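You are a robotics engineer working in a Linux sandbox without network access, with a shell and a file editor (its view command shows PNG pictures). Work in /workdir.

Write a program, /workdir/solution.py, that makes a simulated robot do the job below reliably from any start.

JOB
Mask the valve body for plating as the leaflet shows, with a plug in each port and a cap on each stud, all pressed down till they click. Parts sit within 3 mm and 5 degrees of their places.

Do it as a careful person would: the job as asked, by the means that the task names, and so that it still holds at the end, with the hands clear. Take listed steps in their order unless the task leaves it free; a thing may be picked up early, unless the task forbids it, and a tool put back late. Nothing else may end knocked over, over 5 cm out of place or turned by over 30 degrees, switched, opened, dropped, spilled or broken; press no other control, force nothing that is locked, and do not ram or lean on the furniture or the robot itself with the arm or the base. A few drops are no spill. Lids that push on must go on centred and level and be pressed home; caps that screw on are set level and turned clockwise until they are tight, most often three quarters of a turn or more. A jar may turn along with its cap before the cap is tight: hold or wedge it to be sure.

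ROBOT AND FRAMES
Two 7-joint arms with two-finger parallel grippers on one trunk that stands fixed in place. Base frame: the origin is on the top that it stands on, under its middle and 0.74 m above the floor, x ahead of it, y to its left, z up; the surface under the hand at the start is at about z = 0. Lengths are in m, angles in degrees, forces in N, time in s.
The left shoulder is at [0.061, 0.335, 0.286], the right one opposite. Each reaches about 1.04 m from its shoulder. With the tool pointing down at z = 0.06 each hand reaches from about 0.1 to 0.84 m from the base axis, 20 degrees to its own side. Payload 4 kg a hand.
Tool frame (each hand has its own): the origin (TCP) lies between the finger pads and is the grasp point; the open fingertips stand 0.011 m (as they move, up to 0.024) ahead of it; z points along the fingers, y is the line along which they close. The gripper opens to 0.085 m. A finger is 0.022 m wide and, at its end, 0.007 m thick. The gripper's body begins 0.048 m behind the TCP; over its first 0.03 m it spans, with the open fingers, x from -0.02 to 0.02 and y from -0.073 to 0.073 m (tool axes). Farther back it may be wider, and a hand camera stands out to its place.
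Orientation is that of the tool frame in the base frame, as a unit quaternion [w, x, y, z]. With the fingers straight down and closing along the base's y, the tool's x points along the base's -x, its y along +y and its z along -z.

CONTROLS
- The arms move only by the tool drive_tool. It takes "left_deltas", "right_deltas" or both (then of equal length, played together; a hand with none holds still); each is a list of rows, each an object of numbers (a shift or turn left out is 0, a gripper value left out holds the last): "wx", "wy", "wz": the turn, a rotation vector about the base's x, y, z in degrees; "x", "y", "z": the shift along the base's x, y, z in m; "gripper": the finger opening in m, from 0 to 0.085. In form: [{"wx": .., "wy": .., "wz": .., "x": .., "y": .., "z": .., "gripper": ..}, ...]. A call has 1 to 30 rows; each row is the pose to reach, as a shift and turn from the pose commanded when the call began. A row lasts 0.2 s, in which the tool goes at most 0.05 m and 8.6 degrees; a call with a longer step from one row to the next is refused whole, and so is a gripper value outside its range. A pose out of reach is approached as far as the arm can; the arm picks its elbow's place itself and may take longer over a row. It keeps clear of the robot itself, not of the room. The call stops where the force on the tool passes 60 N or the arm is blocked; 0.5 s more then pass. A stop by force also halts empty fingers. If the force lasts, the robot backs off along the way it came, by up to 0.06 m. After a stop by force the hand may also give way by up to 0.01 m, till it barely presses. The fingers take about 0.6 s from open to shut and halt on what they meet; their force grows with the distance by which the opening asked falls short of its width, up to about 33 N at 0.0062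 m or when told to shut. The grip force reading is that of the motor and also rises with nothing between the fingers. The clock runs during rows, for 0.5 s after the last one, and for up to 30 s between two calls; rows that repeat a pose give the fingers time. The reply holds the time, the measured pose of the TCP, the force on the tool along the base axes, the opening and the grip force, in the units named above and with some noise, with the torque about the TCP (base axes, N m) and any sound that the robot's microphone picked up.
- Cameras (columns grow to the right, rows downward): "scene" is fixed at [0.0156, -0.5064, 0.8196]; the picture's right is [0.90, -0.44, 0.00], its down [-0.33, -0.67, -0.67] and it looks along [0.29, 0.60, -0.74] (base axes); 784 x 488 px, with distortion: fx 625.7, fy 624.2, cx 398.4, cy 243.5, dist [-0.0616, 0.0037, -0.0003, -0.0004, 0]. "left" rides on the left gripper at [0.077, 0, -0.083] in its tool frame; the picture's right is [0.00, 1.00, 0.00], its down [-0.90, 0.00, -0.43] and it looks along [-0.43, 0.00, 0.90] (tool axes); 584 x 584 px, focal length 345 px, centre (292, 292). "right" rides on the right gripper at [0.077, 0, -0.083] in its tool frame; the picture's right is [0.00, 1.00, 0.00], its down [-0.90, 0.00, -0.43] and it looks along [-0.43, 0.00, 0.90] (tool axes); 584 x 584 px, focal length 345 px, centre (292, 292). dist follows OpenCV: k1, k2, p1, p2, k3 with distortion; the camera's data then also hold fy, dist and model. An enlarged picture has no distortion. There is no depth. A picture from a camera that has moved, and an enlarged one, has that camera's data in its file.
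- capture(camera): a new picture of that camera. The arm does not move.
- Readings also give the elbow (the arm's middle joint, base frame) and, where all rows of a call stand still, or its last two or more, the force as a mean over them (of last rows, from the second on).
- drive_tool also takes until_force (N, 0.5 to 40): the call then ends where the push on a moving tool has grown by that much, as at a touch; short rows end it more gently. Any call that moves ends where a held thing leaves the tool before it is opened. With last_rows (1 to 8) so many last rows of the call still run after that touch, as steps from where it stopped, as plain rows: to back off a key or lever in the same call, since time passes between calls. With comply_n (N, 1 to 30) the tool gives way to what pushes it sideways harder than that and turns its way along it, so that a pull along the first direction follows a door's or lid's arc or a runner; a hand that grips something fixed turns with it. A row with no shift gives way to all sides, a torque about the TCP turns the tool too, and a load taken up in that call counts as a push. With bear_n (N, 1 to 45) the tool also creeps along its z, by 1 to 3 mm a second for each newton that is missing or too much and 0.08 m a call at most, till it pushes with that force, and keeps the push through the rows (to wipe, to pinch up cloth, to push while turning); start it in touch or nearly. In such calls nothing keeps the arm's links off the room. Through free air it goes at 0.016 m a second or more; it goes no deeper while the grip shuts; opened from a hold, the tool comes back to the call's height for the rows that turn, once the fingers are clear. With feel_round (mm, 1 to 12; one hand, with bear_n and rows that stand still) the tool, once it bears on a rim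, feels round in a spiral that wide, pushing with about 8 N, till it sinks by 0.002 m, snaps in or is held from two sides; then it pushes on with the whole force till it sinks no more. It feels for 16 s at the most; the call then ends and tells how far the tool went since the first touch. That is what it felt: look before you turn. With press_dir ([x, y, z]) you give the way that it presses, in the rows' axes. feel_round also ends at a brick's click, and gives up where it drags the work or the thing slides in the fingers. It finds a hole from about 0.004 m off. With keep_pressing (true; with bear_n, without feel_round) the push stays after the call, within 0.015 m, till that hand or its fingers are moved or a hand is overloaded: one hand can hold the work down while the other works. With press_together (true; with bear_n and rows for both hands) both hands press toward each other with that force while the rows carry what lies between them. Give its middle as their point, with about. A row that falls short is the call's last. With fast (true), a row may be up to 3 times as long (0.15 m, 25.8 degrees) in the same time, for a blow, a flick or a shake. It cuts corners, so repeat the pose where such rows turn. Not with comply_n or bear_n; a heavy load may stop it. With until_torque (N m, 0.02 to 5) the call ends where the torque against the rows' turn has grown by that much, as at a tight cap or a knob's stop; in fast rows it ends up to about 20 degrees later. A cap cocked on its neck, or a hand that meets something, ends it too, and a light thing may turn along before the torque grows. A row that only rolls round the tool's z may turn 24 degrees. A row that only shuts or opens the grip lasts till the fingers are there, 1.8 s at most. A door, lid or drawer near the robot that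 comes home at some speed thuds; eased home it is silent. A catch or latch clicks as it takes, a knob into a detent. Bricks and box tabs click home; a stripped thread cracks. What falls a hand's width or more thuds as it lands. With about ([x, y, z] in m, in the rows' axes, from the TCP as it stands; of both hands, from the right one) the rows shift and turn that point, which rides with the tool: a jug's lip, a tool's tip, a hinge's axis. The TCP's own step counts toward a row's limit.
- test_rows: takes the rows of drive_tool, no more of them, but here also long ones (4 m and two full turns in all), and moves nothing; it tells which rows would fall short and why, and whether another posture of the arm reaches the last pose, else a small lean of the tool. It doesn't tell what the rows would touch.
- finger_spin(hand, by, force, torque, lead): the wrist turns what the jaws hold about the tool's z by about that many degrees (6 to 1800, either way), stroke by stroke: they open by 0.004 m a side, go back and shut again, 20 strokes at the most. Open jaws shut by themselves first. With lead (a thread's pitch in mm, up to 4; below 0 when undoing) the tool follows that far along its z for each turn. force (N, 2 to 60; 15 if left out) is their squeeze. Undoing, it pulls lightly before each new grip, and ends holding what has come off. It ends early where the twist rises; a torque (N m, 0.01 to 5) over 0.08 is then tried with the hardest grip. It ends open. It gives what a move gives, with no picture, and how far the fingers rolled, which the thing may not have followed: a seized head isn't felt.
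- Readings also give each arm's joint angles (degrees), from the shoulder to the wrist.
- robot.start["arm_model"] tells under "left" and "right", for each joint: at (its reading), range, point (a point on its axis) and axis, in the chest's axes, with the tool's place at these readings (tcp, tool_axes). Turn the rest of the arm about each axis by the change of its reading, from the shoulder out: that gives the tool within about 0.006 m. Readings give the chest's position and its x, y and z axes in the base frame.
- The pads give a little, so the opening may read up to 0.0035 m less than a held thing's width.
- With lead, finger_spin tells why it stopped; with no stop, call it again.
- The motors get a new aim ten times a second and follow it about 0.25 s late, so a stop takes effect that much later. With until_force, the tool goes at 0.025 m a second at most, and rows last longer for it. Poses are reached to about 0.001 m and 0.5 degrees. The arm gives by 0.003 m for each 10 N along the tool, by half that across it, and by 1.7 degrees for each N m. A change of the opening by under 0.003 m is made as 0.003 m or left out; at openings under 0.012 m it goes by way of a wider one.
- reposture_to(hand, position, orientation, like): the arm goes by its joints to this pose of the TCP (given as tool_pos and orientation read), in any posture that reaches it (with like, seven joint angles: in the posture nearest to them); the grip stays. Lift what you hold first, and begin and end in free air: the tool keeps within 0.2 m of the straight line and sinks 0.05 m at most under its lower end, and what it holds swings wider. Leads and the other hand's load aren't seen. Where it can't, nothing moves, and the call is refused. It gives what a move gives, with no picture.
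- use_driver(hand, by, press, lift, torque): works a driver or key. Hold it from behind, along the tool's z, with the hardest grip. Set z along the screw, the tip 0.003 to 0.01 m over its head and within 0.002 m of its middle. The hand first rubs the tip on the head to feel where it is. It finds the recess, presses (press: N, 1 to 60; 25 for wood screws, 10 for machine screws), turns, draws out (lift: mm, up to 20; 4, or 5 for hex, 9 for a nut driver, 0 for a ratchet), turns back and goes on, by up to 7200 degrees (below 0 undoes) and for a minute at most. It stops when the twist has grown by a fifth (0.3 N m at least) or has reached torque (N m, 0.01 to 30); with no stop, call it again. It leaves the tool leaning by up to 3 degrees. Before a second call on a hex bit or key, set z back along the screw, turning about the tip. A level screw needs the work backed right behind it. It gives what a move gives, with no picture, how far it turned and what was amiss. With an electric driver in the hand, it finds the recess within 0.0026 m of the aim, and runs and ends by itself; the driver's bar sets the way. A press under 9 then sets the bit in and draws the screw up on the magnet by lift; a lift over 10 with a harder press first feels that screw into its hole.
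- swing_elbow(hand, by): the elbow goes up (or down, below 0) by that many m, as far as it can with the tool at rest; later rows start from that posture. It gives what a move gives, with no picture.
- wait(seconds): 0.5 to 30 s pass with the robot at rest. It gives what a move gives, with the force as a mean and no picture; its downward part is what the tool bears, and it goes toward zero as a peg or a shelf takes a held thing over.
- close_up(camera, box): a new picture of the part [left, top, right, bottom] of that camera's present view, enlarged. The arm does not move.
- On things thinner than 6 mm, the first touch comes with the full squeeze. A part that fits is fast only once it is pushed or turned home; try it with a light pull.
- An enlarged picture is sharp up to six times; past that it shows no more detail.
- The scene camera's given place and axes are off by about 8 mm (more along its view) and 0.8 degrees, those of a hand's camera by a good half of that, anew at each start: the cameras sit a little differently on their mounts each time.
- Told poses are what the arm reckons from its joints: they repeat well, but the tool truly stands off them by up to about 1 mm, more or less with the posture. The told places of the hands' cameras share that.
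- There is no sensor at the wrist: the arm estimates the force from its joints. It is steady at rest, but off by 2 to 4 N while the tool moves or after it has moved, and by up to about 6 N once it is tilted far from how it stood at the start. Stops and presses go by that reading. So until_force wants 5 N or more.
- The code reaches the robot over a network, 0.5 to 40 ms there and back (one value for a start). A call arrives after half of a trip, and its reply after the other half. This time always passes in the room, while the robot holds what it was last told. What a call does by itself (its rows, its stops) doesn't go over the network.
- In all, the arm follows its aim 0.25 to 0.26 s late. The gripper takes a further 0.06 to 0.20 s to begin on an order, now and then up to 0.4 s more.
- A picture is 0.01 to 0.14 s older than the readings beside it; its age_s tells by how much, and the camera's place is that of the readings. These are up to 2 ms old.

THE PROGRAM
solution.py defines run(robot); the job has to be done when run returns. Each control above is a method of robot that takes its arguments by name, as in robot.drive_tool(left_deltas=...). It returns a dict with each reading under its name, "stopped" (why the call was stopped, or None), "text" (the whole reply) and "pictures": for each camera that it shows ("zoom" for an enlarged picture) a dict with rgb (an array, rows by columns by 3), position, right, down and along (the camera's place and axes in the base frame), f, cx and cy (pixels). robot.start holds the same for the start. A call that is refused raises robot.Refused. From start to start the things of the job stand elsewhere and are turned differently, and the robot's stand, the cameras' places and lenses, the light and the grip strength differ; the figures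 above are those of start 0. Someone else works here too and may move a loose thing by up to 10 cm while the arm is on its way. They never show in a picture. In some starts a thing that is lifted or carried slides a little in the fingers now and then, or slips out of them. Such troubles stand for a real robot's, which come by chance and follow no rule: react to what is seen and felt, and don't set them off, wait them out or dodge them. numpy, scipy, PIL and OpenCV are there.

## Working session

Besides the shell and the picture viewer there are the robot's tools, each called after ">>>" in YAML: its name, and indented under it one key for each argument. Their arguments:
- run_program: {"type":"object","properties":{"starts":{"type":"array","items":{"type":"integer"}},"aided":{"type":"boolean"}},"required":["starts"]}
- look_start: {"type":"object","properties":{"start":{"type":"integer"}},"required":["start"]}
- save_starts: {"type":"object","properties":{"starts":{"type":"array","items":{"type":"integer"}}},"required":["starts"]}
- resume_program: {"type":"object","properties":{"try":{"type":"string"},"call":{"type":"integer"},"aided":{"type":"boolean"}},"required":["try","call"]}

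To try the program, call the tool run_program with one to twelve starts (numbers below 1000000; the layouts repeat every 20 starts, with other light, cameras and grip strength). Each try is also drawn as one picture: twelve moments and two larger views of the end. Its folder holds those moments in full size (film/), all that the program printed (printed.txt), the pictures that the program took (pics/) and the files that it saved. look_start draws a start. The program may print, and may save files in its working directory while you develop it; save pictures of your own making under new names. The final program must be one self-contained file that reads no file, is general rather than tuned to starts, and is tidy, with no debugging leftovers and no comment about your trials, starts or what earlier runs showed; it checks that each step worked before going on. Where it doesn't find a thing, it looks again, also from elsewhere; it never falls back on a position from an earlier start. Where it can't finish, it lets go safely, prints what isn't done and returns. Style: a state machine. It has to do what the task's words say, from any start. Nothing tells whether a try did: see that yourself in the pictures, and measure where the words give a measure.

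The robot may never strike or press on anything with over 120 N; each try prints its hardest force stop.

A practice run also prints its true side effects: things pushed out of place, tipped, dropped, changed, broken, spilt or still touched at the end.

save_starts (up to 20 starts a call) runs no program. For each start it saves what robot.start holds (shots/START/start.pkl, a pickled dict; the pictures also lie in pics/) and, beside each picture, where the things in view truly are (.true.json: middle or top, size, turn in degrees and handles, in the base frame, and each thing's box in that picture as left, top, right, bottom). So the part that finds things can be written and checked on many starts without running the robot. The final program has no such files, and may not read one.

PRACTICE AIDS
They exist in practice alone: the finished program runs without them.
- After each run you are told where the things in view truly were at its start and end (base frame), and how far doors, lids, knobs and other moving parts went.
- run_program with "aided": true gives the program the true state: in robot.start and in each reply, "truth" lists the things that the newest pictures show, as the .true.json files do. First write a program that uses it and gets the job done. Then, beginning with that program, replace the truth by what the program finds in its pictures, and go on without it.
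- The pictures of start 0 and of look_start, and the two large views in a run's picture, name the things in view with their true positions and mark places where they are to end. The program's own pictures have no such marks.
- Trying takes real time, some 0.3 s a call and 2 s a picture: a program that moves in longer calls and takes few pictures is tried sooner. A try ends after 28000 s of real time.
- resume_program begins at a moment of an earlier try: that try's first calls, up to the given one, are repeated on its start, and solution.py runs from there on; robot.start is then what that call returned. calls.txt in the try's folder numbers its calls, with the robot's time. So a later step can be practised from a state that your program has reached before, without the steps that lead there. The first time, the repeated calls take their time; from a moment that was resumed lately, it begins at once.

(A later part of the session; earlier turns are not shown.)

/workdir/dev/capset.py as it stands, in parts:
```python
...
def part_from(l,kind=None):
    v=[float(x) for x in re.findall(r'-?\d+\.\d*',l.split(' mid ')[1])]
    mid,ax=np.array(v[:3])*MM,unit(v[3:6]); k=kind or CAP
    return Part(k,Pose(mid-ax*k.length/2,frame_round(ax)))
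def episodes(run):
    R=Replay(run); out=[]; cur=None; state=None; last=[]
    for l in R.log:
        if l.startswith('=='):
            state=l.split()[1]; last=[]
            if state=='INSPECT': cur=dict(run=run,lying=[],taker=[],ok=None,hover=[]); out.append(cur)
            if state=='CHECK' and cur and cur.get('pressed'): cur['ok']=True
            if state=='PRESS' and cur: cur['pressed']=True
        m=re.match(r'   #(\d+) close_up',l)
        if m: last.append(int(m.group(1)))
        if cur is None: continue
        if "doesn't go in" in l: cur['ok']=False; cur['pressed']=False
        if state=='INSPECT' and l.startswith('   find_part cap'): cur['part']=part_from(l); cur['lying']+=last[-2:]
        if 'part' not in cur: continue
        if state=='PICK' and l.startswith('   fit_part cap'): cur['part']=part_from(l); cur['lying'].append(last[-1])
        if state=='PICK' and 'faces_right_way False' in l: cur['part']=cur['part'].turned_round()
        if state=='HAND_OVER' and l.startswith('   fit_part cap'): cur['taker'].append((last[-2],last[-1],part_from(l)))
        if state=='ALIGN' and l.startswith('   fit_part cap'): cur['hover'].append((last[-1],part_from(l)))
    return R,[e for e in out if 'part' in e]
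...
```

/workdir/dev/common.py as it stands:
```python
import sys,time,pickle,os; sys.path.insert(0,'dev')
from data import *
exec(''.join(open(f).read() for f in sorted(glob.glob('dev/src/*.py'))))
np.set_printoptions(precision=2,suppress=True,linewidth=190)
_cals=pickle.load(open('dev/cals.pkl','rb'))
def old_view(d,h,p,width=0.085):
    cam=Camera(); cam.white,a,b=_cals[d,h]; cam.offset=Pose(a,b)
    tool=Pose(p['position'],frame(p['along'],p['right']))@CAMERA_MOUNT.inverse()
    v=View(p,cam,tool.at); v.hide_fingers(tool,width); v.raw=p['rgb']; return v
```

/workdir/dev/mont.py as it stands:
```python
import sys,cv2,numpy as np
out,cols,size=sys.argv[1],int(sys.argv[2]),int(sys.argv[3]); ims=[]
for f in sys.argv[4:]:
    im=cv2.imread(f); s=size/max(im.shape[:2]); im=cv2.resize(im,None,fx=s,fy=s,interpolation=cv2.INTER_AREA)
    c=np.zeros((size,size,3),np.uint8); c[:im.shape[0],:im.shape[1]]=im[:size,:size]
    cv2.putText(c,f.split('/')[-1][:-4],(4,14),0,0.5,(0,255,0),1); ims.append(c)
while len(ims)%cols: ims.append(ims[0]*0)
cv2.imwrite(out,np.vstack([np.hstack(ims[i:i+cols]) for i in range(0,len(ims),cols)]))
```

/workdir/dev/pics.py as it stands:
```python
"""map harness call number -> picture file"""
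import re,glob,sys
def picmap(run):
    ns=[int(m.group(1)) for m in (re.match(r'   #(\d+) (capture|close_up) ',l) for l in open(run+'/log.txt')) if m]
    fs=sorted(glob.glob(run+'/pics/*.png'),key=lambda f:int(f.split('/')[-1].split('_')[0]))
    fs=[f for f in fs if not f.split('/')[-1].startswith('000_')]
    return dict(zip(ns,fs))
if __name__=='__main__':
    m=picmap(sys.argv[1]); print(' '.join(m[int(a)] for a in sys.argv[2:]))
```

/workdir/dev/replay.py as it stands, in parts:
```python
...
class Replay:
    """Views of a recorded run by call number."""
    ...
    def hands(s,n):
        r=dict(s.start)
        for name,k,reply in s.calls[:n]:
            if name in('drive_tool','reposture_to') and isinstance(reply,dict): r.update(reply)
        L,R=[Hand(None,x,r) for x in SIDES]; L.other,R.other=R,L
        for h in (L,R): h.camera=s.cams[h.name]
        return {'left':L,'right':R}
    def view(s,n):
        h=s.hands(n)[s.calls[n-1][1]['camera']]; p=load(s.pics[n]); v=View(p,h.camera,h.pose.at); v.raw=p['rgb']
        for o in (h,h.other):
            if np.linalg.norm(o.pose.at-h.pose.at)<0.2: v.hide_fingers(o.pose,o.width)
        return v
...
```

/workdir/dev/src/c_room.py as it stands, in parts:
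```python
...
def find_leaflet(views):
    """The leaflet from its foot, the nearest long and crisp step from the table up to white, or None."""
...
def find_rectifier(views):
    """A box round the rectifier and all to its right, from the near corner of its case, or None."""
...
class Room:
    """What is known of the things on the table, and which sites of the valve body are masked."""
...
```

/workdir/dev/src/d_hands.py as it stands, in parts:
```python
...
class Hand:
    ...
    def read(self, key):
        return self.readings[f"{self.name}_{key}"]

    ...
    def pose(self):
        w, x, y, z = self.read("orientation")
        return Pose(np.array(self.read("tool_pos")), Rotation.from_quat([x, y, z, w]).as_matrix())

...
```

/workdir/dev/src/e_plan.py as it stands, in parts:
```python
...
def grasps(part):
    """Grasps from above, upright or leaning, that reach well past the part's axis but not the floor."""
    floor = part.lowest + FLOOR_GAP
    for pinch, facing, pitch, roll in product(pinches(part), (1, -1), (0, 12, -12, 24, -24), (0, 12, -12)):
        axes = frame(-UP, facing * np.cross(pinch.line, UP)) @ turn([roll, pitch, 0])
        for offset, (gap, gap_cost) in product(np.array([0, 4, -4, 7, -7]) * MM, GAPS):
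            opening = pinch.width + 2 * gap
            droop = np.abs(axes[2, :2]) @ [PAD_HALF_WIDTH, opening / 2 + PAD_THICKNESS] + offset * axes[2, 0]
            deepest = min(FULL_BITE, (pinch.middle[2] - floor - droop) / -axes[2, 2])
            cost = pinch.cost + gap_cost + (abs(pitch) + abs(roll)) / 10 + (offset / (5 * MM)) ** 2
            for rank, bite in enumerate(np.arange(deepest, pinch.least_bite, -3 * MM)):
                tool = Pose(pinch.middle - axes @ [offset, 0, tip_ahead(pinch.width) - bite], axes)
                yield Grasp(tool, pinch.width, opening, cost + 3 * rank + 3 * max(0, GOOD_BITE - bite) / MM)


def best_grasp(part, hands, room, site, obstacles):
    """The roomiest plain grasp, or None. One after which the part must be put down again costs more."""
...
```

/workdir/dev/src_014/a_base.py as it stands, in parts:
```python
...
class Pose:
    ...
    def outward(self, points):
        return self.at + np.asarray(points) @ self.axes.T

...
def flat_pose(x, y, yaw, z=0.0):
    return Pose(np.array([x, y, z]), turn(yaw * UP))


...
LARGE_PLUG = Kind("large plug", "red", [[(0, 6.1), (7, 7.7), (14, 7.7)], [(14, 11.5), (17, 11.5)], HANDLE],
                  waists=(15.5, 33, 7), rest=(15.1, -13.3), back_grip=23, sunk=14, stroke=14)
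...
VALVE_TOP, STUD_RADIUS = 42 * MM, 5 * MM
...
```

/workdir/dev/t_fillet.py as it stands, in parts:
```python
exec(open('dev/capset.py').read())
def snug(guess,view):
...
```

>>> run_program:
  starts: [9,16,17,2,6,7,8,18,19]
  aided: true

```text
start 9: the program ran to its end; ended at 1552 s after 827 calls; force stops 0; side effects: none; picture: runs/015_start9/film.png
truly, at the start (base frame, m): valve body middle [0.239, 0.07, 0.032], turned -2.0 degrees; large masking plug middle [0.345, -0.052, 0.01], turned -140.0 degrees; large masking plug middle [0.024, 0.116, 0.01], turned -72.0 degrees; small masking plug middle [0.118, 0.021, 0.009], turned -95.0 degrees; small masking plug middle [0.324, 0.16, 0.008], turned 133.0 degrees; masking cap middle [0.181, -0.174, 0.009], turned 66.0 degrees; masking cap middle [0.276, -0.166, 0.009], turned 142.0 degrees; masking cap middle [0.093, 0.135, 0.009], turned 81.0 degrees; masking leaflet middle [0.508, 0.052, 0.133], turned -90.0 degrees; contact rod middle [0.317, 0.574, 0.074], turned -90.0 degrees; rod cap middle [0.317, 0.462, 0.028], turned -90.0 degrees; thumb nut middle [0.317, 0.406, 0.026], turned -90.0 degrees; cap board middle [0.23, -0.12, 0.012], turned -90.0 degrees; bearing bush middle [0.317, 0.518, 0.017], turned -90.0 degrees; barrel leaflet middle [0.524, 0.74, 0.133], turned -90.0 degrees; thumb nut middle [0.255, 0.406, 0.026], turned -90.0 degrees
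truly, at the end (base frame, m): valve body middle [0.239, 0.07, 0.032], turned -2.0 degrees; large masking plug middle [0.258, 0.09, 0.049], turned -133.0 degrees; large masking plug middle [0.22, 0.05, 0.049], turned -88.0 degrees; small masking plug middle [0.256, 0.048, 0.049], turned 57.0 degrees; small masking plug middle [0.186, 0.093, 0.049], turned 62.0 degrees; masking cap middle [0.292, 0.047, 0.056], turned -102.0 degrees; masking cap middle [0.294, 0.089, 0.056], turned 161.0 degrees; masking cap middle [0.184, 0.051, 0.056], turned -77.0 degrees; masking leaflet middle [0.508, 0.052, 0.133], turned -90.0 degrees; contact rod middle [0.317, 0.574, 0.074], turned -90.0 degrees; cap board middle [0.23, -0.12, 0.012], turned -90.0 degrees; plug holder middle [0.258, 0.235, 0.011], turned -120.0 degrees; barrel gear wheel middle [0.24, 0.74, 0.065], turned -90.0 degrees; contact disc middle [0.255, 0.518, 0.022], turned -90.0 degrees; bearing bush middle [0.317, 0.518, 0.017], turned -90.0 degrees; parts board middle [0.255, 0.49, 0.013], turned -90.0 degrees
ALIGN: injected: the held thing left the tool
ALIGN: injected: the held thing left the tool
CHECK: a part isn't in its site
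PUT_DOWN: there is no room to put the part down
PUT_DOWN: there is no room to put the part down
PUT_DOWN: there is no room to put the part down
ALIGN: injected: the held thing left the tool
CHECK: a part isn't in its site
PUT_DOWN: injected: the held thing left the tool
The valve body is masked.

start 16: the program ran to its end; ended at 1484 s after 784 calls; force stops 0; side effects: none; picture: runs/015_start16/film.png
truly, at the start (base frame, m): valve body middle [0.273, 0.01, 0.032], turned -88.0 degrees; large masking plug middle [0.146, -0.116, 0.01], turned 170.0 degrees; large masking plug middle [0.209, 0.313, 0.01], turned -153.0 degrees; small masking plug middle [0.356, 0.026, 0.009], turned -55.0 degrees; small masking plug middle [0.13, 0.171, 0.008], turned -115.0 degrees; masking cap middle [0.251, -0.166, 0.009], turned 38.0 degrees; masking cap middle [0.377, -0.087, 0.009], turned 156.0 degrees; masking cap middle [0.147, 0.092, 0.009], turned -39.0 degrees; masking leaflet middle [0.549, 0.008, 0.133], turned -81.0 degrees; contact rod middle [0.367, 0.574, 0.074], turned -90.0 degrees; cap board middle [0.28, -0.12, 0.012], turned -90.0 degrees; rod cap middle [0.367, 0.462, 0.028], turned -90.0 degrees; bearing bush middle [0.367, 0.518, 0.017], turned -90.0 degrees; barrel leaflet middle [0.574, 0.74, 0.133], turned -90.0 degrees; thumb nut middle [0.367, 0.406, 0.026], turned -90.0 degrees; plug holder middle [0.295, 0.2, 0.011], turned -90.0 degrees
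truly, at the end (base frame, m): valve body middle [0.274, 0.01, 0.032], turned -88.0 degrees; large masking plug middle [0.295, -0.008, 0.049], turned 62.0 degrees; large masking plug middle [0.252, 0.027, 0.049], turned 112.0 degrees; small masking plug middle [0.293, 0.064, 0.049], turned 2.0 degrees; small masking plug middle [0.253, -0.009, 0.049], turned 44.0 degrees; masking cap middle [0.296, -0.044, 0.056], turned -105.0 degrees; masking cap middle [0.251, 0.063, 0.056], turned -143.0 degrees; masking cap middle [0.254, -0.076, 0.014], turned -33.0 degrees; cap board middle [0.28, -0.12, 0.012], turned -90.0 degrees; spacer middle [0.243, 0.574, 0.026], turned -90.0 degrees; contact rod middle [0.367, 0.574, 0.074], turned -90.0 degrees; spacer middle [0.243, 0.518, 0.026], turned -90.0 degrees; contact disc middle [0.305, 0.574, 0.022], turned -90.0 degrees; barrel gear wheel middle [0.29, 0.74, 0.065], turned -90.0 degrees; contact disc middle [0.305, 0.518, 0.022], turned -90.0 degrees; masking leaflet middle [0.549, 0.008, 0.133], turned -81.0 degrees
ALIGN: injected: the held thing left the tool
CHECK: a part isn't in its site
HAND_OVER: injected: the held thing left the tool
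HAND_OVER: injected: the held thing left the tool
ALIGN: injected: the held thing left the tool
CHECK: a part isn't in its site
PICK: the cap isn't where it was
PICK: the cap isn't where it was
PICK: the cap isn't where it was
PICK: the cap isn't where it was
PICK: the cap isn't where it was
PICK: the cap isn't where it was
PICK: the cap isn't where it was
PICK: the cap isn't where it was
Not done: cap.

start 17: the program ran to its end; ended at 1437 s after 783 calls; force stops 0; side effects: none; picture: runs/015_start17/film.png
truly, at the start (base frame, m): valve body middle [0.229, -0.295, 0.032], turned -180.0 degrees; large masking plug middle [0.227, 0.273, 0.01], turned -124.0 degrees; large masking plug middle [0.125, 0.004, 0.01], turned -122.0 degrees; small masking plug middle [0.18, 0.078, 0.008], turned -40.0 degrees; small masking plug middle [0.209, 0.014, 0.008], turned -4.0 degrees; masking cap middle [0.276, 0.039, 0.009], turned -31.0 degrees; masking cap middle [0.342, -0.212, 0.009], turned 165.0 degrees; masking cap middle [0.2, -0.024, 0.009], turned 24.0 degrees; masking leaflet middle [0.518, 0.056, 0.133], turned -100.0 degrees; red plug middle [0.32, -0.403, 0.007], turned 90.0 degrees; orange plug middle [0.24, -0.433, 0.007], turned 90.0 degrees; cap board middle [0.23, -0.17, 0.012], turned -90.0 degrees
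truly, at the end (base frame, m): valve body middle [0.229, -0.295, 0.032], turned -180.0 degrees; large masking plug middle [0.247, -0.274, 0.049], turned 143.0 degrees; large masking plug middle [0.211, -0.316, 0.049], turned -63.0 degrees; small masking plug middle [0.211, -0.274, 0.049], turned 108.0 degrees; small masking plug middle [0.283, -0.316, 0.049], turned 82.0 degrees; masking cap middle [0.175, -0.274, 0.056], turned -105.0 degrees; masking cap middle [0.283, -0.274, 0.056], turned -145.0 degrees; masking cap middle [0.175, -0.316, 0.056], turned 60.0 degrees; black plug middle [0.16, -0.383, 0.007], turned 90.0 degrees; cap board middle [0.23, -0.17, 0.012], turned -90.0 degrees; orange plug middle [0.24, -0.433, 0.007], turned 90.0 degrees; red plug middle [0.32, -0.403, 0.007], turned 90.0 degrees
PUT_DOWN: injected: the held thing left the tool
ALIGN: injected: the held thing left the tool
ALIGN: the left hand was stopped: stopped (left hand): the held thing left the tool; the commanded pose is now the measured one
HAND_OVER: the cap is held by its closed end
ALIGN: injected: the held thing left the tool
PUT_DOWN: injected: the held thing left the tool
ALIGN: the left hand can't set the cap in
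The valve body is masked.

start 2: the program ran to its end; ended at 1466 s after 787 calls; force stops 0; side effects: none; picture: runs/015_start2/film.png
truly, at the start (base frame, m): valve body middle [0.237, -0.123, 0.032], turned -52.0 degrees; large masking plug middle [0.053, -0.142, 0.01], turned -145.0 degrees; large masking plug middle [0.068, 0.135, 0.01], turned -170.0 degrees; small masking plug middle [0.244, 0.114, 0.009], turned -61.0 degrees; small masking plug middle [0.313, 0.154, 0.009], turned -122.0 degrees; masking cap middle [0.347, -0.277, 0.009], turned 22.0 degrees; masking cap middle [0.126, -0.124, 0.009], turned -75.0 degrees; masking cap middle [0.264, -0.327, 0.009], turned -107.0 degrees; masking leaflet middle [0.514, -0.09, 0.133], turned -99.0 degrees; thumb nut middle [0.317, 0.256, 0.026], turned -90.0 degrees; rod cap middle [0.317, 0.312, 0.028], turned -90.0 degrees; plug holder middle [0.245, 0.05, 0.011], turned -90.0 degrees; cap board middle [0.23, -0.27, 0.012], turned -90.0 degrees; contact disc middle [0.255, 0.312, 0.022], turned -90.0 degrees; bearing bush middle [0.317, 0.368, 0.017], turned -90.0 degrees; contact rod middle [0.317, 0.424, 0.074], turned -90.0 degrees
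truly, at the end (base frame, m): valve body middle [0.237, -0.123, 0.032], turned -52.0 degrees; large masking plug middle [0.265, -0.125, 0.049], turned 79.0 degrees; large masking plug middle [0.209, -0.122, 0.049], turned -112.0 degrees; small masking plug middle [0.221, -0.068, 0.049], turned 159.0 degrees; small masking plug middle [0.231, -0.15, 0.049], turned 167.0 degrees; masking cap middle [0.286, -0.153, 0.056], turned 2.0 degrees; masking cap middle [0.187, -0.093, 0.056], turned 8.0 degrees; masking cap middle [0.253, -0.179, 0.056], turned -169.0 degrees; cap board middle [0.23, -0.27, 0.012], turned -90.0 degrees; barrel gear wheel middle [0.24, 0.59, 0.065], turned -90.0 degrees; masking leaflet middle [0.514, -0.09, 0.133], turned -99.0 degrees; plug holder middle [0.245, 0.05, 0.011], turned -90.0 degrees; contact rod middle [0.317, 0.424, 0.074], turned -90.0 degrees; contact disc middle [0.255, 0.424, 0.022], turned -90.0 degrees; spacer middle [0.193, 0.368, 0.026], turned -90.0 degrees; contact disc middle [0.255, 0.368, 0.022], turned -90.0 degrees
HAND_OVER: injected: the held thing left the tool
ALIGN: injected: the held thing left the tool
CHECK: a part isn't in its site
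ALIGN: injected: the held thing left the tool
CHECK: a part isn't in its site
ALIGN: injected: the held thing left the tool
The valve body is masked.

start 6: the program ran to its end; ended at 820 s after 395 calls; force stops 0; side effects: none; picture: runs/015_start6/film.png
truly, at the start (base frame, m): valve body middle [0.287, 0.094, 0.032], turned -143.0 degrees; large masking plug middle [0.067, 0.228, 0.01], turned -66.0 degrees; large masking plug middle [0.202, 0.348, 0.01], turned 134.0 degrees; small masking plug middle [0.124, 0.136, 0.009], turned 142.0 degrees; small masking plug middle [0.334, -0.044, 0.008], turned 65.0 degrees; masking cap middle [0.1, -0.103, 0.009], turned -81.0 degrees; masking cap middle [0.154, 0.043, 0.009], turned 95.0 degrees; masking cap middle [0.138, -0.143, 0.009], turned -133.0 degrees; masking leaflet middle [0.501, 0.173, 0.133], turned -94.0 degrees; cap board middle [0.23, -0.07, 0.012], turned -90.0 degrees; thumb nut middle [0.317, 0.456, 0.026], turned -90.0 degrees; rod cap middle [0.317, 0.512, 0.028], turned -90.0 degrees; contact rod middle [0.317, 0.624, 0.074], turned -90.0 degrees; thumb nut middle [0.255, 0.456, 0.026], turned -90.0 degrees; bearing bush middle [0.317, 0.568, 0.017], turned -90.0 degrees; contact disc middle [0.255, 0.512, 0.022], turned -90.0 degrees
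truly, at the end (base frame, m): valve body middle [0.287, 0.094, 0.032], turned -143.0 degrees; large masking plug middle [0.464, -0.059, 0.01], turned -91.0 degrees; large masking plug middle [0.285, 0.067, 0.049], turned -25.0 degrees; small masking plug middle [0.124, 0.136, 0.009], turned 142.0 degrees; small masking plug middle [0.335, -0.03, 0.009], turned 82.0 degrees; masking cap middle [0.1, -0.103, 0.009], turned -81.0 degrees; masking cap middle [0.154, 0.043, 0.009], turned 95.0 degrees; masking cap middle [0.138, -0.143, 0.009], turned -133.0 degrees; contact rod middle [0.317, 0.624, 0.074], turned -90.0 degrees; contact disc middle [0.255, 0.624, 0.022], turned -90.0 degrees; cap board middle [0.23, -0.07, 0.012], turned -90.0 degrees; red plug middle [0.32, -0.303, 0.007], turned 90.0 degrees; contact disc middle [0.255, 0.568, 0.022], turned -90.0 degrees; contact disc middle [0.255, 0.512, 0.022], turned -90.0 degrees; parts board middle [0.255, 0.54, 0.013], turned -90.0 degrees; bearing bush middle [0.317, 0.568, 0.017], turned -90.0 degrees
PUT_DOWN: injected: the held thing left the tool
HAND_OVER: injected: the held thing left the tool
Not done: large plug, small plug, small plug, cap, cap, cap.

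start 7: the program ran to its end; ended at 1247 s after 674 calls; force stops 0; side effects: none; picture: runs/015_start7/film.png
truly, at the start (base frame, m): valve body middle [0.294, -0.057, 0.032], turned 178.0 degrees; large masking plug middle [0.337, 0.142, 0.01], turned 97.0 degrees; large masking plug middle [0.427, -0.31, 0.01], turned -76.0 degrees; small masking plug middle [0.149, 0.029, 0.008], turned -112.0 degrees; small masking plug middle [0.132, -0.147, 0.009], turned 112.0 degrees; masking cap middle [0.198, -0.146, 0.009], turned 166.0 degrees; masking cap middle [0.21, -0.35, 0.009], turned -123.0 degrees; masking cap middle [0.34, -0.174, 0.009], turned 157.0 degrees; masking leaflet middle [0.539, -0.047, 0.133], turned -91.0 degrees; red plug middle [0.37, -0.503, 0.007], turned 90.0 degrees; orange plug middle [0.29, -0.533, 0.007], turned 90.0 degrees; plug holder middle [0.295, 0.05, 0.011], turned -90.0 degrees
truly, at the end (base frame, m): valve body middle [0.294, -0.057, 0.032], turned 178.0 degrees; large masking plug middle [0.276, -0.077, 0.049], turned 136.0 degrees; large masking plug middle [0.313, -0.037, 0.049], turned 102.0 degrees; small masking plug middle [0.348, -0.08, 0.049], turned 87.0 degrees; small masking plug middle [0.277, -0.035, 0.049], turned 16.0 degrees; masking cap middle [0.24, -0.076, 0.056], turned -173.0 degrees; masking cap middle [0.241, -0.034, 0.056], turned 73.0 degrees; masking cap middle [0.349, -0.038, 0.056], turned 106.0 degrees; plug holder middle [0.295, 0.053, 0.011], turned -92.0 degrees; punched panel middle [0.23, 0.76, 0.053], turned -90.0 degrees; punched panel middle [0.264, 0.76, 0.053], turned -90.0 degrees; punched panel middle [0.298, 0.76, 0.053], turned -90.0 degrees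; barrel gear wheel middle [0.29, 0.59, 0.065], turned -90.0 degrees; punched panel middle [0.332, 0.76, 0.053], turned -90.0 degrees; masking leaflet middle [0.539, -0.047, 0.133], turned -91.0 degrees; cap board middle [0.28, -0.27, 0.012], turned -90.0 degrees
HAND_OVER: injected: the held thing left the tool
PUT_DOWN: injected: the held thing left the tool
PICK: the right hand didn't get hold of the large plug
ALIGN: injected: the held thing left the tool
HAND_OVER: the cap is held by its closed end
PUT_DOWN: injected: the held thing left the tool
The valve body is masked.

start 8: the program ran to its end; ended at 1365 s after 760 calls; force stops 0; side effects: none; picture: runs/015_start8/film.png
truly, at the start (base frame, m): valve body middle [0.31, -0.002, 0.032], turned -145.0 degrees; large masking plug middle [0.194, 0.136, 0.01], turned -99.0 degrees; large masking plug middle [0.392, 0.162, 0.01], turned -17.0 degrees; small masking plug middle [0.197, 0.022, 0.008], turned -37.0 degrees; small masking plug middle [0.322, 0.12, 0.008], turned -36.0 degrees; masking cap middle [0.292, -0.208, 0.008], turned -21.0 degrees; masking cap middle [0.146, -0.162, 0.008], turned -168.0 degrees; masking cap middle [0.267, 0.146, 0.009], turned -128.0 degrees; thumb nut middle [0.367, 0.406, 0.026], turned -90.0 degrees; rod cap middle [0.367, 0.462, 0.028], turned -90.0 degrees; thumb nut middle [0.305, 0.406, 0.026], turned -90.0 degrees; masking leaflet middle [0.542, 0.042, 0.133], turned -93.0 degrees; bearing bush middle [0.367, 0.518, 0.017], turned -90.0 degrees; contact disc middle [0.305, 0.462, 0.022], turned -90.0 degrees; plug holder middle [0.295, 0.2, 0.011], turned -90.0 degrees; contact rod middle [0.367, 0.574, 0.074], turned -90.0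 degrees
truly, at the end (base frame, m): valve body middle [0.31, -0.002, 0.032], turned -145.0 degrees; large masking plug middle [0.308, -0.03, 0.049], turned -35.0 degrees; large masking plug middle [0.313, 0.026, 0.049], turned 35.0 degrees; small masking plug middle [0.367, 0.012, 0.049], turned 88.0 degrees; small masking plug middle [0.284, 0.005, 0.049], turned -30.0 degrees; masking cap middle [0.254, -0.016, 0.056], turned -108.0 degrees; masking cap middle [0.278, -0.05, 0.056], turned 134.0 degrees; masking cap middle [0.343, 0.046, 0.056], turned 19.0 degrees; cap board middle [0.23, -0.158, 0.012], turned -98.0 degrees; masking leaflet middle [0.542, 0.042, 0.133], turned -93.0 degrees; plug holder middle [0.295, 0.2, 0.011], turned -90.0 degrees; orange plug middle [0.29, -0.383, 0.007], turned 90.0 degrees
ALIGN: injected: the held thing left the tool
CHECK: a part isn't in its site
ALIGN: injected: the held thing left the tool
ALIGN: injected: the held thing left the tool
CHECK: a part isn't in its site
PUT_DOWN: injected: the held thing left the tool
PICK: the right hand didn't get hold of the cap
The valve body is masked.

start 18: the program ran to its end; ended at 1241 s after 669 calls; force stops 0; side effects: none; picture: runs/015_start18/film.png
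truly, at the start (base frame, m): valve body middle [0.321, 0.077, 0.032], turned -177.0 degrees; large masking plug middle [0.207, 0.161, 0.01], turned -155.0 degrees; large masking plug middle [0.336, -0.083, 0.01], turned 24.0 degrees; small masking plug middle [0.166, 0.017, 0.009], turned 61.0 degrees; small masking plug middle [0.099, 0.015, 0.008], turned 145.0 degrees; masking cap middle [0.319, -0.007, 0.009], turned 54.0 degrees; masking cap middle [0.202, -0.076, 0.009], turned 111.0 degrees; masking cap middle [0.134, -0.086, 0.023], turned 126.0 degrees; masking leaflet middle [0.566, 0.068, 0.133], turned -92.0 degrees; red plug middle [0.37, -0.353, 0.007], turned 90.0 degrees; orange plug middle [0.29, -0.383, 0.007], turned 90.0 degrees; plug holder middle [0.295, 0.2, 0.011], turned -90.0 degrees; thumb nut middle [0.367, 0.406, 0.026], turned -90.0 degrees; thumb nut middle [0.305, 0.406, 0.026], turned -90.0 degrees; cap board middle [0.146, -0.106, 0.012], turned -99.0 degrees; rod cap middle [0.367, 0.462, 0.028], turned -90.0 degrees
truly, at the end (base frame, m): valve body middle [0.321, 0.077, 0.032], turned -177.0 degrees; large masking plug middle [0.304, 0.055, 0.049], turned -8.0 degrees; large masking plug middle [0.338, 0.099, 0.049], turned -33.0 degrees; small masking plug middle [0.376, 0.059, 0.049], turned -121.0 degrees; small masking plug middle [0.302, 0.097, 0.049], turned -49.0 degrees; masking cap middle [0.374, 0.101, 0.056], turned 116.0 degrees; masking cap middle [0.268, 0.053, 0.056], turned -76.0 degrees; masking cap middle [0.266, 0.095, 0.056], turned 77.0 degrees; plug holder middle [0.295, 0.2, 0.011], turned -90.0 degrees; spacer middle [0.243, 0.574, 0.026], turned -90.0 degrees; contact rod middle [0.367, 0.574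, 0.074], turned -90.0 degrees; spacer middle [0.243, 0.518, 0.026], turned -90.0 degrees; contact disc middle [0.305, 0.574, 0.022], turned -90.0 degrees; barrel gear wheel middle [0.29, 0.74, 0.065], turned -90.0 degrees; masking leaflet middle [0.566, 0.068, 0.133], turned -92.0 degrees; cap board middle [0.146, -0.106, 0.012], turned -99.0 degrees
HAND_OVER: injected: the held thing left the tool
PUT_DOWN: injected: the held thing left the tool
HAND_OVER: injected: the held thing left the tool
HAND_OVER: injected: the held thing left the tool
PUT_DOWN: the right hand was stopped: stopped (right hand): the held thing left the tool; the commanded pose is now the measured one
The valve body is masked.

start 19: the program ran to its end; ended at 1218 s after 673 calls; force stops 0; side effects: none; picture: runs/015_start19/film.png
truly, at the start (base frame, m): valve body middle [0.335, -0.15, 0.032], turned -96.0 degrees; large masking plug middle [0.09, 0.05, 0.01], turned -69.0 degrees; large masking plug middle [0.156, -0.214, 0.01], turned 100.0 degrees; small masking plug middle [0.324, 0.136, 0.008], turned 36.0 degrees; small masking plug middle [0.388, 0.018, 0.008], turned 91.0 degrees; masking cap middle [0.168, -0.078, 0.009], turned 27.0 degrees; masking cap middle [0.228, -0.289, 0.023], turned 141.0 degrees; masking cap middle [0.194, -0.021, 0.009], turned -112.0 degrees; masking leaflet middle [0.551, -0.106, 0.133], turned -85.0 degrees; red plug middle [0.37, -0.503, 0.007], turned 90.0 degrees; orange plug middle [0.29, -0.533, 0.007], turned 90.0 degrees; plug holder middle [0.295, 0.05, 0.011], turned -90.0 degrees; cap board middle [0.292, -0.306, 0.012], turned -115.0 degrees
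truly, at the end (base frame, m): valve body middle [0.335, -0.15, 0.032], turned -96.0 degrees; large masking plug middle [0.316, -0.13, 0.049], turned -123.0 degrees; large masking plug middle [0.354, -0.171, 0.049], turned -160.0 degrees; small masking plug middle [0.313, -0.166, 0.049], turned 149.0 degrees; small masking plug middle [0.362, -0.099, 0.049], turned 140.0 degrees; masking cap middle [0.32, -0.095, 0.056], turned 6.0 degrees; masking cap middle [0.35, -0.206, 0.056], turned 135.0 degrees; masking cap middle [0.309, -0.202, 0.056], turned 143.0 degrees; cap board middle [0.292, -0.306, 0.012], turned -115.0 degrees; masking leaflet middle [0.551, -0.106, 0.133], turned -85.0 degrees; barrel gear wheel middle [0.29, 0.59, 0.065], turned -90.0 degrees; plug holder middle [0.295, 0.051, 0.011], turned -90.0 degrees; spacer middle [0.243, 0.424, 0.026], turned -90.0 degrees; contact rod middle [0.367, 0.424, 0.074], turned -90.0 degrees; contact disc middle [0.305, 0.424, 0.022], turned -90.0 degrees; black plug middle [0.21, -0.483, 0.007], turned 90.0 degrees
HAND_OVER: injected: the held thing left the tool
PUT_DOWN: injected: the held thing left the tool
ALIGN: injected: the held thing left the tool
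CHECK: a part isn't in its site
HAND_OVER: the cap is held by its closed end
PUT_DOWN: injected: the held thing left the tool
The valve body is masked.
```

```bash
cd /workdir; n=$(grep -n "INJECT drop" runs/015_start6/log.txt | tail -1 | cut -d: -f1); tail -n +$n runs/015_start6/log.txt | grep -v "^   #.* \(repos\|drive\)\|fit_part\|search_valve" | cut -c1-260 | head -90
```

```text
** INJECT drop at [ 317.9 -151.6  289.5] yaw 6.7
!! SETBACK hand_over Setback injected: the held thing left the tool
== RECOVER site 0 right call 141 real 434
== CHOOSE site 0 right call 141 real 434
== SURVEY site 0 right call 141 real 434
   #145 capture right
   #148 capture right
   #157 capture left
   #160 capture left
   find_leaflet [0.41 0.18 0.  ] half [0.1  0.22 0.15] (0.7s)
   find_rectifier [ 0.37 -0.24  0.16] (0.0s)
   spots [('large plug', [0.463, -0.06]), ('small plug', [0.335, -0.031]), ('small plug', [0.125, 0.135]), ('cap', [0.155, 0.042]), ('cap', [0.139, -0.145]), ('cap', [0.102, -0.104]), ('large plug', [0.318, -0.314]), ('cap', [0.201, -0.521]), ('large plug', [0
== CHOOSE site 0 left call 160 real 496
== INSPECT site 0 left call 160 real 496
   #163 capture left
   #164 close_up left
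   #166 close_up left
   find_part large plug m0.93 mid [464.28 -58.34  10.46] axis [-0.97 -0.12 -0.22] low 0.0 (0.9s)
== PLAN site 0 left call 166 real 515
   best_grasp None (1.1s)
== CHOOSE site 0 left call 166 real 516
== INSPECT site 0 left call 166 real 516
   #174 capture right
   #175 close_up right
   #177 close_up right
   find_part large plug m1.00 mid [201.09 348.33  10.37] axis [-0.25  0.94 -0.23] low 0.0 (0.7s)
== PLAN site 0 right call 177 real 548
   best_grasp right cost 2.3 w23 open35 lean 12 mid [-8.51  0.   20.31] axis [-0.9   0.    0.43] (1.2s)
== PICK site 0 right call 177 real 550
   #182 close_up right
== HAND_OVER site 0 right call 188 real 583
   #195 close_up right
   #196 close_up left
   measure_held HELD front [10.86  0.37 11.02] axis [-0.91 -0.02  0.42] m0.93 (0.1s)
   #203 close_up right
   #204 close_up left
   measure_held HELD front [-0.62  0.5  49.03] axis [-0.01  0.   -1.  ] m0.87 (0.1s)
== ALIGN site 0 left call 208 real 645
   #211 close_up left
   fit_valve [286.88  93.97  41.85] yaw -143.3 [0.97 0.89 0.94 1.  ] (0.0s)
   #212 close_up left
   measure_held HELD front [ 0.09 -0.14 48.5 ] axis [-0.01  0.01 -1.  ] m1.00 (0.0s)
   seat [284.88  66.71  76.36] yaw 74.6
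== PRESS site 0 left call 212 real 666
== CHECK site 0 left call 218 real 680
   #219 close_up left
   fit_valve [286.75  93.83  41.85] yaw -143.2 [0.98 0.86 0.94 0.86] (0.0s)
   covered (0, 0.96) (0.0s)
== CHOOSE site 1 left call 219 real 682
== INSPECT site 1 left call 219 real 682
   #224 capture right
== CHOOSE site 1 right call 224 real 700
== INSPECT site 1 right call 224 real 700
   #226 capture right
   #227 close_up right
   #229 close_up right
   find_part large plug m0.95 mid [464.52 -57.81  10.37] axis [-0.96 -0.13 -0.23] low 0.0 (0.6s)
== PLAN site 1 right call 229 real 709
   best_grasp None (1.0s)
   best_grasp None (1.0s)
== CHOOSE site 1 right call 229 real 711
== SURVEY site 1 right call 229 real 711
   #233 capture right
   #236 capture right
   #245 capture left
   #248 capture left
   find_leaflet [0.41 0.18 0.  ] half [0.1  0.22 0.15] (0.6s)
   find_rectifier [ 0.37 -0.24  0.16] (0.0s)
   spots [('large plug', [0.463, -0.06]), ('large plug', [0.321, -0.335]), ('small plug', [0.335, -0.031]), ('small plug', [0.124, 0.134]), ('cap', [0.155, 0.042]), ('cap', [0.139, -0.145]), ('cap', [0.102, -0.104]), ('cap', [0.201, -0.521])]
== CHOOSE site 1 left call 248 real 744
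== INSPECT site 1 left call 248 real 744
   #251 capture left
   #252 close_up left
   #254 close_up left
   find_part large plug m0.92 mid [464.17 -58.51  10.41] axis [-0.97 -0.12 -0.22] low 0.0 (0.6s)
== PLAN site 1 left call 254 real 754
   best_grasp None (1.0s)
== CHOOSE site 1 left call 254 real 755
== INSPECT site 1 left call 254 real 755
   #260 capture right
== CHOOSE site 1 right call 260 real 765
== INSPECT site 1 right call 260 real 765
   #262 capture right
   #263 close_up right
   #265 close_up right
   find_part large plug m0.94 mid [464.29 -58.19  10.37] axis [-0.96 -0.13 -0.23] low 0.0 (0.7s)
== PLAN site 1 right call 265 real 772
   best_grasp None (1.0s)
   best_grasp None (1.0s)
== CHOOSE site 1 right call 265 real 773
```

```bash
cd /workdir && n=$(grep -n "INJECT drop" runs/015_start16/log.txt | tail -1 | cut -d: -f1); tail -n +$n runs/015_start16/log.txt | grep -v "^   #.* \(repos\|drive\)\|search_valve" | cut -c1-200 | tail -42
```

```text
   #756 capture left
   #757 close_up left
   #759 close_up left
   fit_part cap m0.26 mid [254.   -70.48 -17.01] axis [ 0.05  1.   -0.  ] low -25.6 d [ -0.14   0.06 -25.51] (0.0s)
   fit_part cap m0.26 mid [253.9  -70.56 -19.39] axis [-0.04 -1.    0.  ] low -27.9 d [ -0.23  -0.03 -27.89] (0.0s)
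   fit_part cap m0.72 mid [254.07 -75.2   16.33] axis [ 0.03 -0.01  1.  ] low 2.0 d [-0.06 -4.66  2.33] (0.0s)
   fit_part cap m0.73 mid [254.   -75.21  14.31] axis [-0.03  0.01 -1.  ] low 0.1 d [-0.13 -4.68  0.31] (0.0s)
   fit_part cap m0.73 mid [254.39 -75.26  14.34] axis [ 0.  0. -1.] low 0.3 d [ 0.39 -0.05  0.02] (0.0s)
   faces_right_way True (0.0s)
   fit_part cap m1.00 mid [254.25 -75.26  14.36] axis [ 0. -0. -1.] low 0.4 d [-0.14 -0.    0.02] (0.0s)
   fit_part cap m0.46 mid [254.49 -75.24  14.32] axis [-0.  0. -1.] low 0.3 d [ 0.1   0.02 -0.01] (0.0s)
   find_part cap m0.73 mid [254.39 -75.26  14.  ] axis [ 0.  0. -1.] low 0.0 (0.5s)
== PLAN site 6 left call 759 real 1697
   best_grasp right cost 10.6 w17 open29 lean 0 mid [-4.   -0.   26.43] axis [-0. -0.  1.] (0.8s)
== PICK site 6 left call 759 real 1697
   #767 close_up right
   fit_part cap m0.38 mid [253.89 -75.7   13.99] axis [-0.  0. -1.] low -0.0 d [-0.5  -0.45 -0.01] (0.0s)
!! SETBACK pick Setback the cap isn't where it was
== RECOVER site 6 right call 767 real 1717
== CHOOSE site 6 right call 769 real 1719
== INSPECT site 6 right call 769 real 1719
   #772 capture right
   #773 close_up right
   #775 close_up right
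   fit_part cap m0.25 mid [253.15 -71.2  -17.53] axis [-0.01  1.   -0.01] low -26.1 d [  0.16   0.05 -26.03] (0.0s)
   fit_part cap m0.24 mid [253.02 -71.24 -19.99] axis [ 0.02 -1.    0.  ] low -28.5 d [  0.03   0.02 -28.49] (0.0s)
   fit_part cap m0.73 mid [253.27 -76.3   15.95] axis [ 0.02 -0.01  1.  ] low 1.7 d [ 0.28 -5.04  1.95] (0.0s)
   fit_part cap m0.73 mid [253.23 -76.24  13.94] axis [-0.02  0.01 -1.  ] low -0.2 d [ 0.24 -4.98 -0.06] (0.1s)
   fit_part cap m0.72 mid [253.51 -76.44  13.99] axis [-0.  0. -1.] low -0.0 d [ 0.28 -0.2   0.05] (0.0s)
   faces_right_way True (0.0s)
   fit_part cap m1.00 mid [253.73 -76.43  14.  ] axis [-0.  0. -1.] low -0.0 d [0.22 0.01 0.02] (0.0s)
   fit_part cap m0.45 mid [253.32 -76.41  13.97] axis [-0.01  0.   -1.  ] low -0.1 d [-0.19  0.03 -0.01] (0.0s)
   find_part cap m0.72 mid [253.51 -76.44  14.01] axis [-0.  0. -1.] low 0.0 (0.5s)
== PLAN site 6 right call 775 real 1733
   best_grasp right cost 10.6 w17 open29 lean 0 mid [-4.    0.01 26.43] axis [-0.  0.  1.] (0.8s)
== PICK site 6 right call 775 real 1734
   #780 close_up right
   fit_part cap m0.38 mid [253.82 -76.11  13.98] axis [-0.  0. -1.] low -0.0 d [ 0.31  0.33 -0.03] (0.0s)
!! SETBACK pick Setback the cap isn't where it was
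== FINISH site 6 right call 780 real 1746
VALVE [273.45  10.5   41.88] yaw -88.0 filled {0, 1, 2, 3, 4, 5}
real 1750 cpu 77
```

```bash
cd /workdir && python3 dev/mont.py /tmp/m.png 3 420 $(python3 dev/pics.py runs/015_start16 772 775 780) $(python3 dev/pics.py runs/015_start6 226 227 229)
```

```text
(no output)
```

View /tmp/m.png

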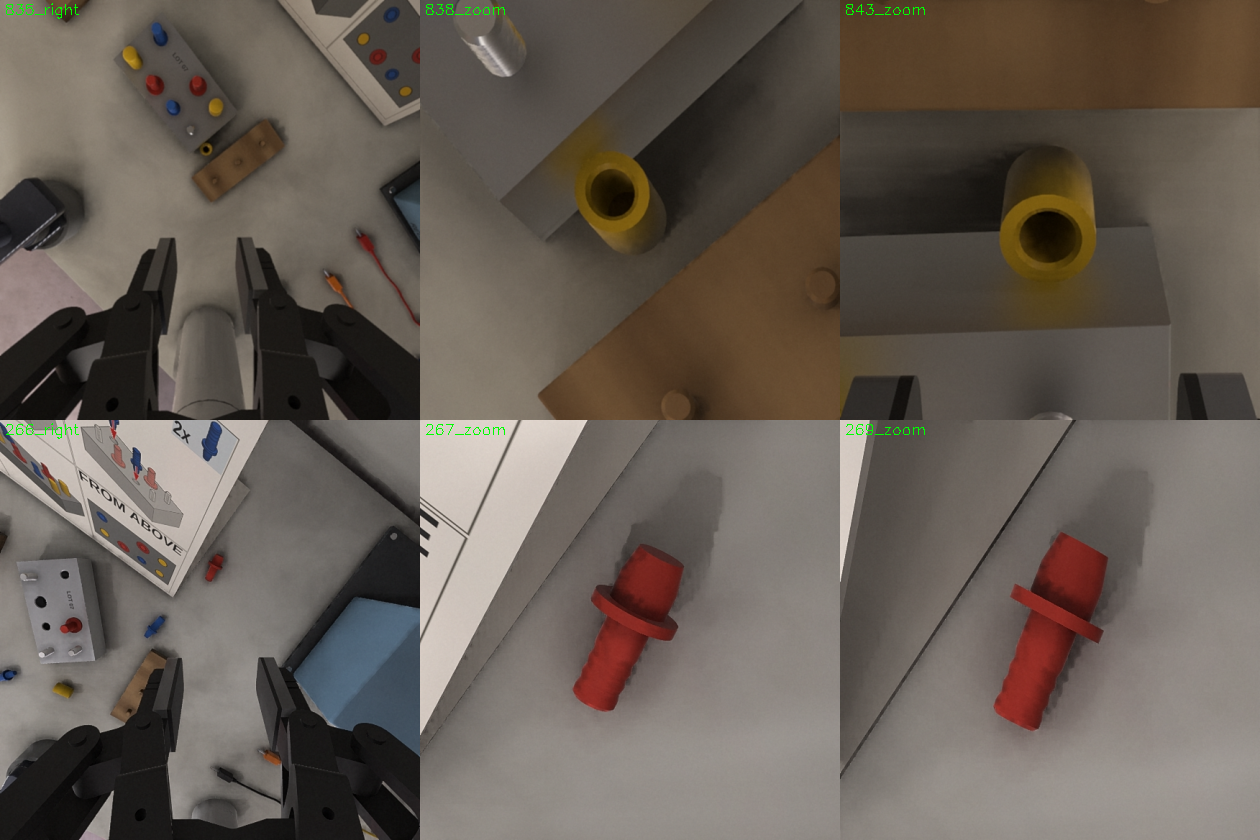

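```bash
cd /workdir && grep -n -B7 -A1 "no room" runs/015_start9/log.txt | cut -c1-170 | head -40; grep -n -A14 "no room" runs/015_start9/log.txt | tail -12 | cut -c1-170; cat > dev/t_c6.py <<'EOF'
exec(open('dev/capset.py').read().split('def episodes')[0])
r=Replay('runs/015_start6'); room=Room(); views=[r.view(n) for n in (233,236,245,248)]
room.leaflet=find_leaflet(views); room.rectifier=find_rectifier(views); room.valve=flat_pose(.2868,.0938,-143.2,VALVE_TOP); room.filled={0}
print(room.leaflet.pose.outward(room.leaflet.half*[-1,-1,-1]))
part=part_from('x mid [464.29 -58.19  10.37] axis [-0.96 -0.13 -0.23]',LARGE_PLUG)
hs=list(r.hands(265).values())
src=open('dev/src/e_plan.py').read()
for pitches in ('(0, 12, -12, 24, -24)','(0, 12, -12, 24, -24, 36, -36)','(0, 12, -12, 24, -24, 36, -36, 48, -48)'):
    exec(src.replace('(0, 12, -12, 24, -24)',pitches)); t=time.time()
    g=best_grasp(part,hs,room,1,[]); print(pitches,g and (g.hand.name,g.cost,g.width,g.opening,g.tool.axes[:,2],g.tool.axes[:,0]),time.time()-t)
EOF
python3 dev/t_c6.py; cat dev/t_odd.py | head -50
```

```text
411-   #250 drive l t494 [339.2 -41.4  29.8] F [0.6, -1.8, 1.8] w19.2    q 
412-   #251 drive l t496 [339.2 -41.2  59.9] F [0.6, -1.1, 1.2] w19.2 {'until_force': 15}   q 
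413-   #252 drive l t498 [338.7 -41.  209.8] F [0.7, -2.6, 0.1] w19.2    q 
414-== PUT_DOWN site 0 left call 252 real 743
415-   #253 repos l t500 [238.6  48.8 302.6] F [2.3, 0.4, 0.9] w19.2    q [ 54  -3  -2 112   0  59   0]
416-   #254 capture left
417-   search_valve [239.  70.  42.] yaw -2.0 (0.5s)
418:!! SETBACK put_down Setback there is no room to put the part down
419-== RECOVER site 0 left call 254 real 747
420-== PUT_DOWN site 0 left call 254 real 747
421-   #255 repos l t502 [238.8  48.7 302.6] F [2.6, 0.6, 0.8] w19.2    q [ 54  -3  -2 112   0  59   1]
422-   #256 capture left
423-   search_valve [239.  70.  42.] yaw -2.0 (0.5s)
424:!! SETBACK put_down Setback there is no room to put the part down
425-== RECOVER site 0 left call 256 real 750
426-== PUT_DOWN site 0 left call 256 real 750
427-   #257 repos l t504 [238.8  48.7 302.6] F [2.3, 0.4, 0.9] w19.2    q [ 54  -3  -2 112   0  59   1]
428-   #258 capture left
429-   search_valve [239.  69.  42.] yaw -2.0 (0.5s)
430:!! SETBACK put_down Setback there is no room to put the part down
431-== RECOVER site 0 left call 258 real 754
433-   #259 repos l t506 [238.8  48.7 302.6] F [2.4, 0.7, 0.8] w19.2    q [ 54  -3  -2 112   0  59   1]
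434-   #260 capture left
435-   search_valve [239.  70.  42.] yaw -2.0 (0.5s)
436-   #261 repos l t510 [349.5 -16.  205.6] F [0.3, -3.3, 0.9] w19.2    q [ 63  52   0  59  22 107  29]
437-   #262 drive l t512 [349.2 -17.  105.2] F [-0.2, -4.7, 1.5] w19.2    q 
438-   #263 drive l t516 [349.4 -17.5  27.2] F [0.2, -3.4, -0.6] w19.2 {'until_force': 8}   q 
439-   #264 drive l t517 [350.1 -16.6  27.5] F [-0.1, -3.2, 0.0] w37.6    q 
440-   #266 drive l t519 [345.  -66.2 210.1] F [2.4, -4.1, 1.2] w37.6    q 
441-== CHOOSE site 0 left call 266 real 767
442-== INSPECT site 0 left call 266 real 767
443-   #267 repos l t523 [313.3  34.4 302.7] F [0.9, -0.2, 0.4] w37.6    q [ 50   3   2 104   0  59   1]
444-   #268 capture left
[ 0.39 -0.04  0.  ]
(0, 12, -12, 24, -24) None 1.0341594219207764
(0, 12, -12, 24, -24, 36, -36) None 1.1654763221740723
(0, 12, -12, 24, -24, 36, -36, 48, -48) None 1.3317012786865234
exec(open('dev/common.py').read())
rng=np.random.default_rng(int(sys.argv[1])); N=int(sys.argv[2])
L,R=[Hand(None,n,{}) for n in SIDES]; L.other,R.other=R,L
def gap(part,solids):
    pts=np.vstack([np.linspace(p[:32],p[-32:],8).reshape(-1,3) if len(p)==64 else p for p in part.pieces]+[s.surface(3*MM) for s in part.solids[1:]])
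    return min(s.distance(pts).min() for s in solids)
def slide(part,direction,solids):
    for k in range(200):
        n=part.shifted(direction*0.5*MM)
        if gap(n,solids)<0: return part
        part=n
    return None
res={}
for i in range(N):
    room=Room(); room.valve=flat_pose(0.24,0.03,rng.uniform(0,360),VALVE_TOP); room.leaflet=leaflet_solid(flat_pose(0.43,0,0),-.21,.21)
    site=rng.integers(7); room.filled=set(range(site)); kind=SITES[site][0]
    bp=flat_pose(0.25,-0.16,rng.uniform(-20,20)); h=rng.choice([0.014,0.022])
    true=[box((-.07,-.025,0),(.07,.025,h)).moved(bp)]; boards=[box((-.072,-.027,0),(.072,.027,BOARD_HEIGHT)).moved(bp)]
    mode=['lean board','by board','lean valve','by valve','on valve','stand'][i%6]
    base=bp if 'board' in mode else flat_pose(*room.valve.at[:2],bearing(room.valve.axes[:,0]))
    solids=true+room.solids(); s=rng.choice([-1,1]); out=base.axes[:,1]*s; start=base.outward([rng.uniform(-.06,.06),s*0.072 if 'valve' in mode else s*0.055,0])
    if mode.startswith('lean'):
        sl=np.radians(rng.uniform(25,70)); up=heading(bearing(-out)+rng.uniform(-25,25))*np.cos(sl)+UP*np.sin(sl)
        part=Part(kind,Pose(start-up*kind.length/2,frame_round(up)))
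        if rng.random()<.5: part=part.turned_round()
        part=slide(part.shifted(-part.lowest*UP),-out,solids)
    elif mode.startswith('by'): part=slide(lying_part(kind,start,rng.uniform(0,360),0),-out,solids)
    elif mode=='on valve':
        for k in range(500):
            part=lying_part(kind,room.valve.outward([rng.uniform(-.065,.065),rng.uniform(-.035,.035),0]),rng.uniform(0,360),VALVE_TOP+0.0005)
            if gap(part,solids)>0: break
    else:
        part=standing_part(kind,start,0)
        if kind is not CAP or rng.random()<.5: part=part.turned_round()
        part=slide(part,-out,solids)
    if part is None or gap(part,solids)<0: continue
    room.loose_patches=lambda *a: [box((-.071,-.026,0),(.071,.026,BOARD_HEIGHT)).moved(bp)]; boards=room.boards(None,part)
    t=time.time(); g=best_grasp(part,[R,L],room,site,boards)
    res.setdefault(mode,[]).append(g is not None)
    if g is not None and g.cost>14: print('  hard',i,mode,kind.name,'cost %.1f w%.0f'%(g.cost,g.width*1e3),part.moved(g.tool.inverse()).axis,'%.0fs'%(time.time()-t))
    if g is None: print('NONE',i,mode,kind.name,'slope %.0f'%part.slope,'h',h,'rel %.0f'%((bearing(part.axis)-bearing(out)+180)%360-180),'%.0fs'%(time.time()-t),flush=True)
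print({k:'%d/%d'%(sum(v),len(v)) for k,v in res.items()})
```

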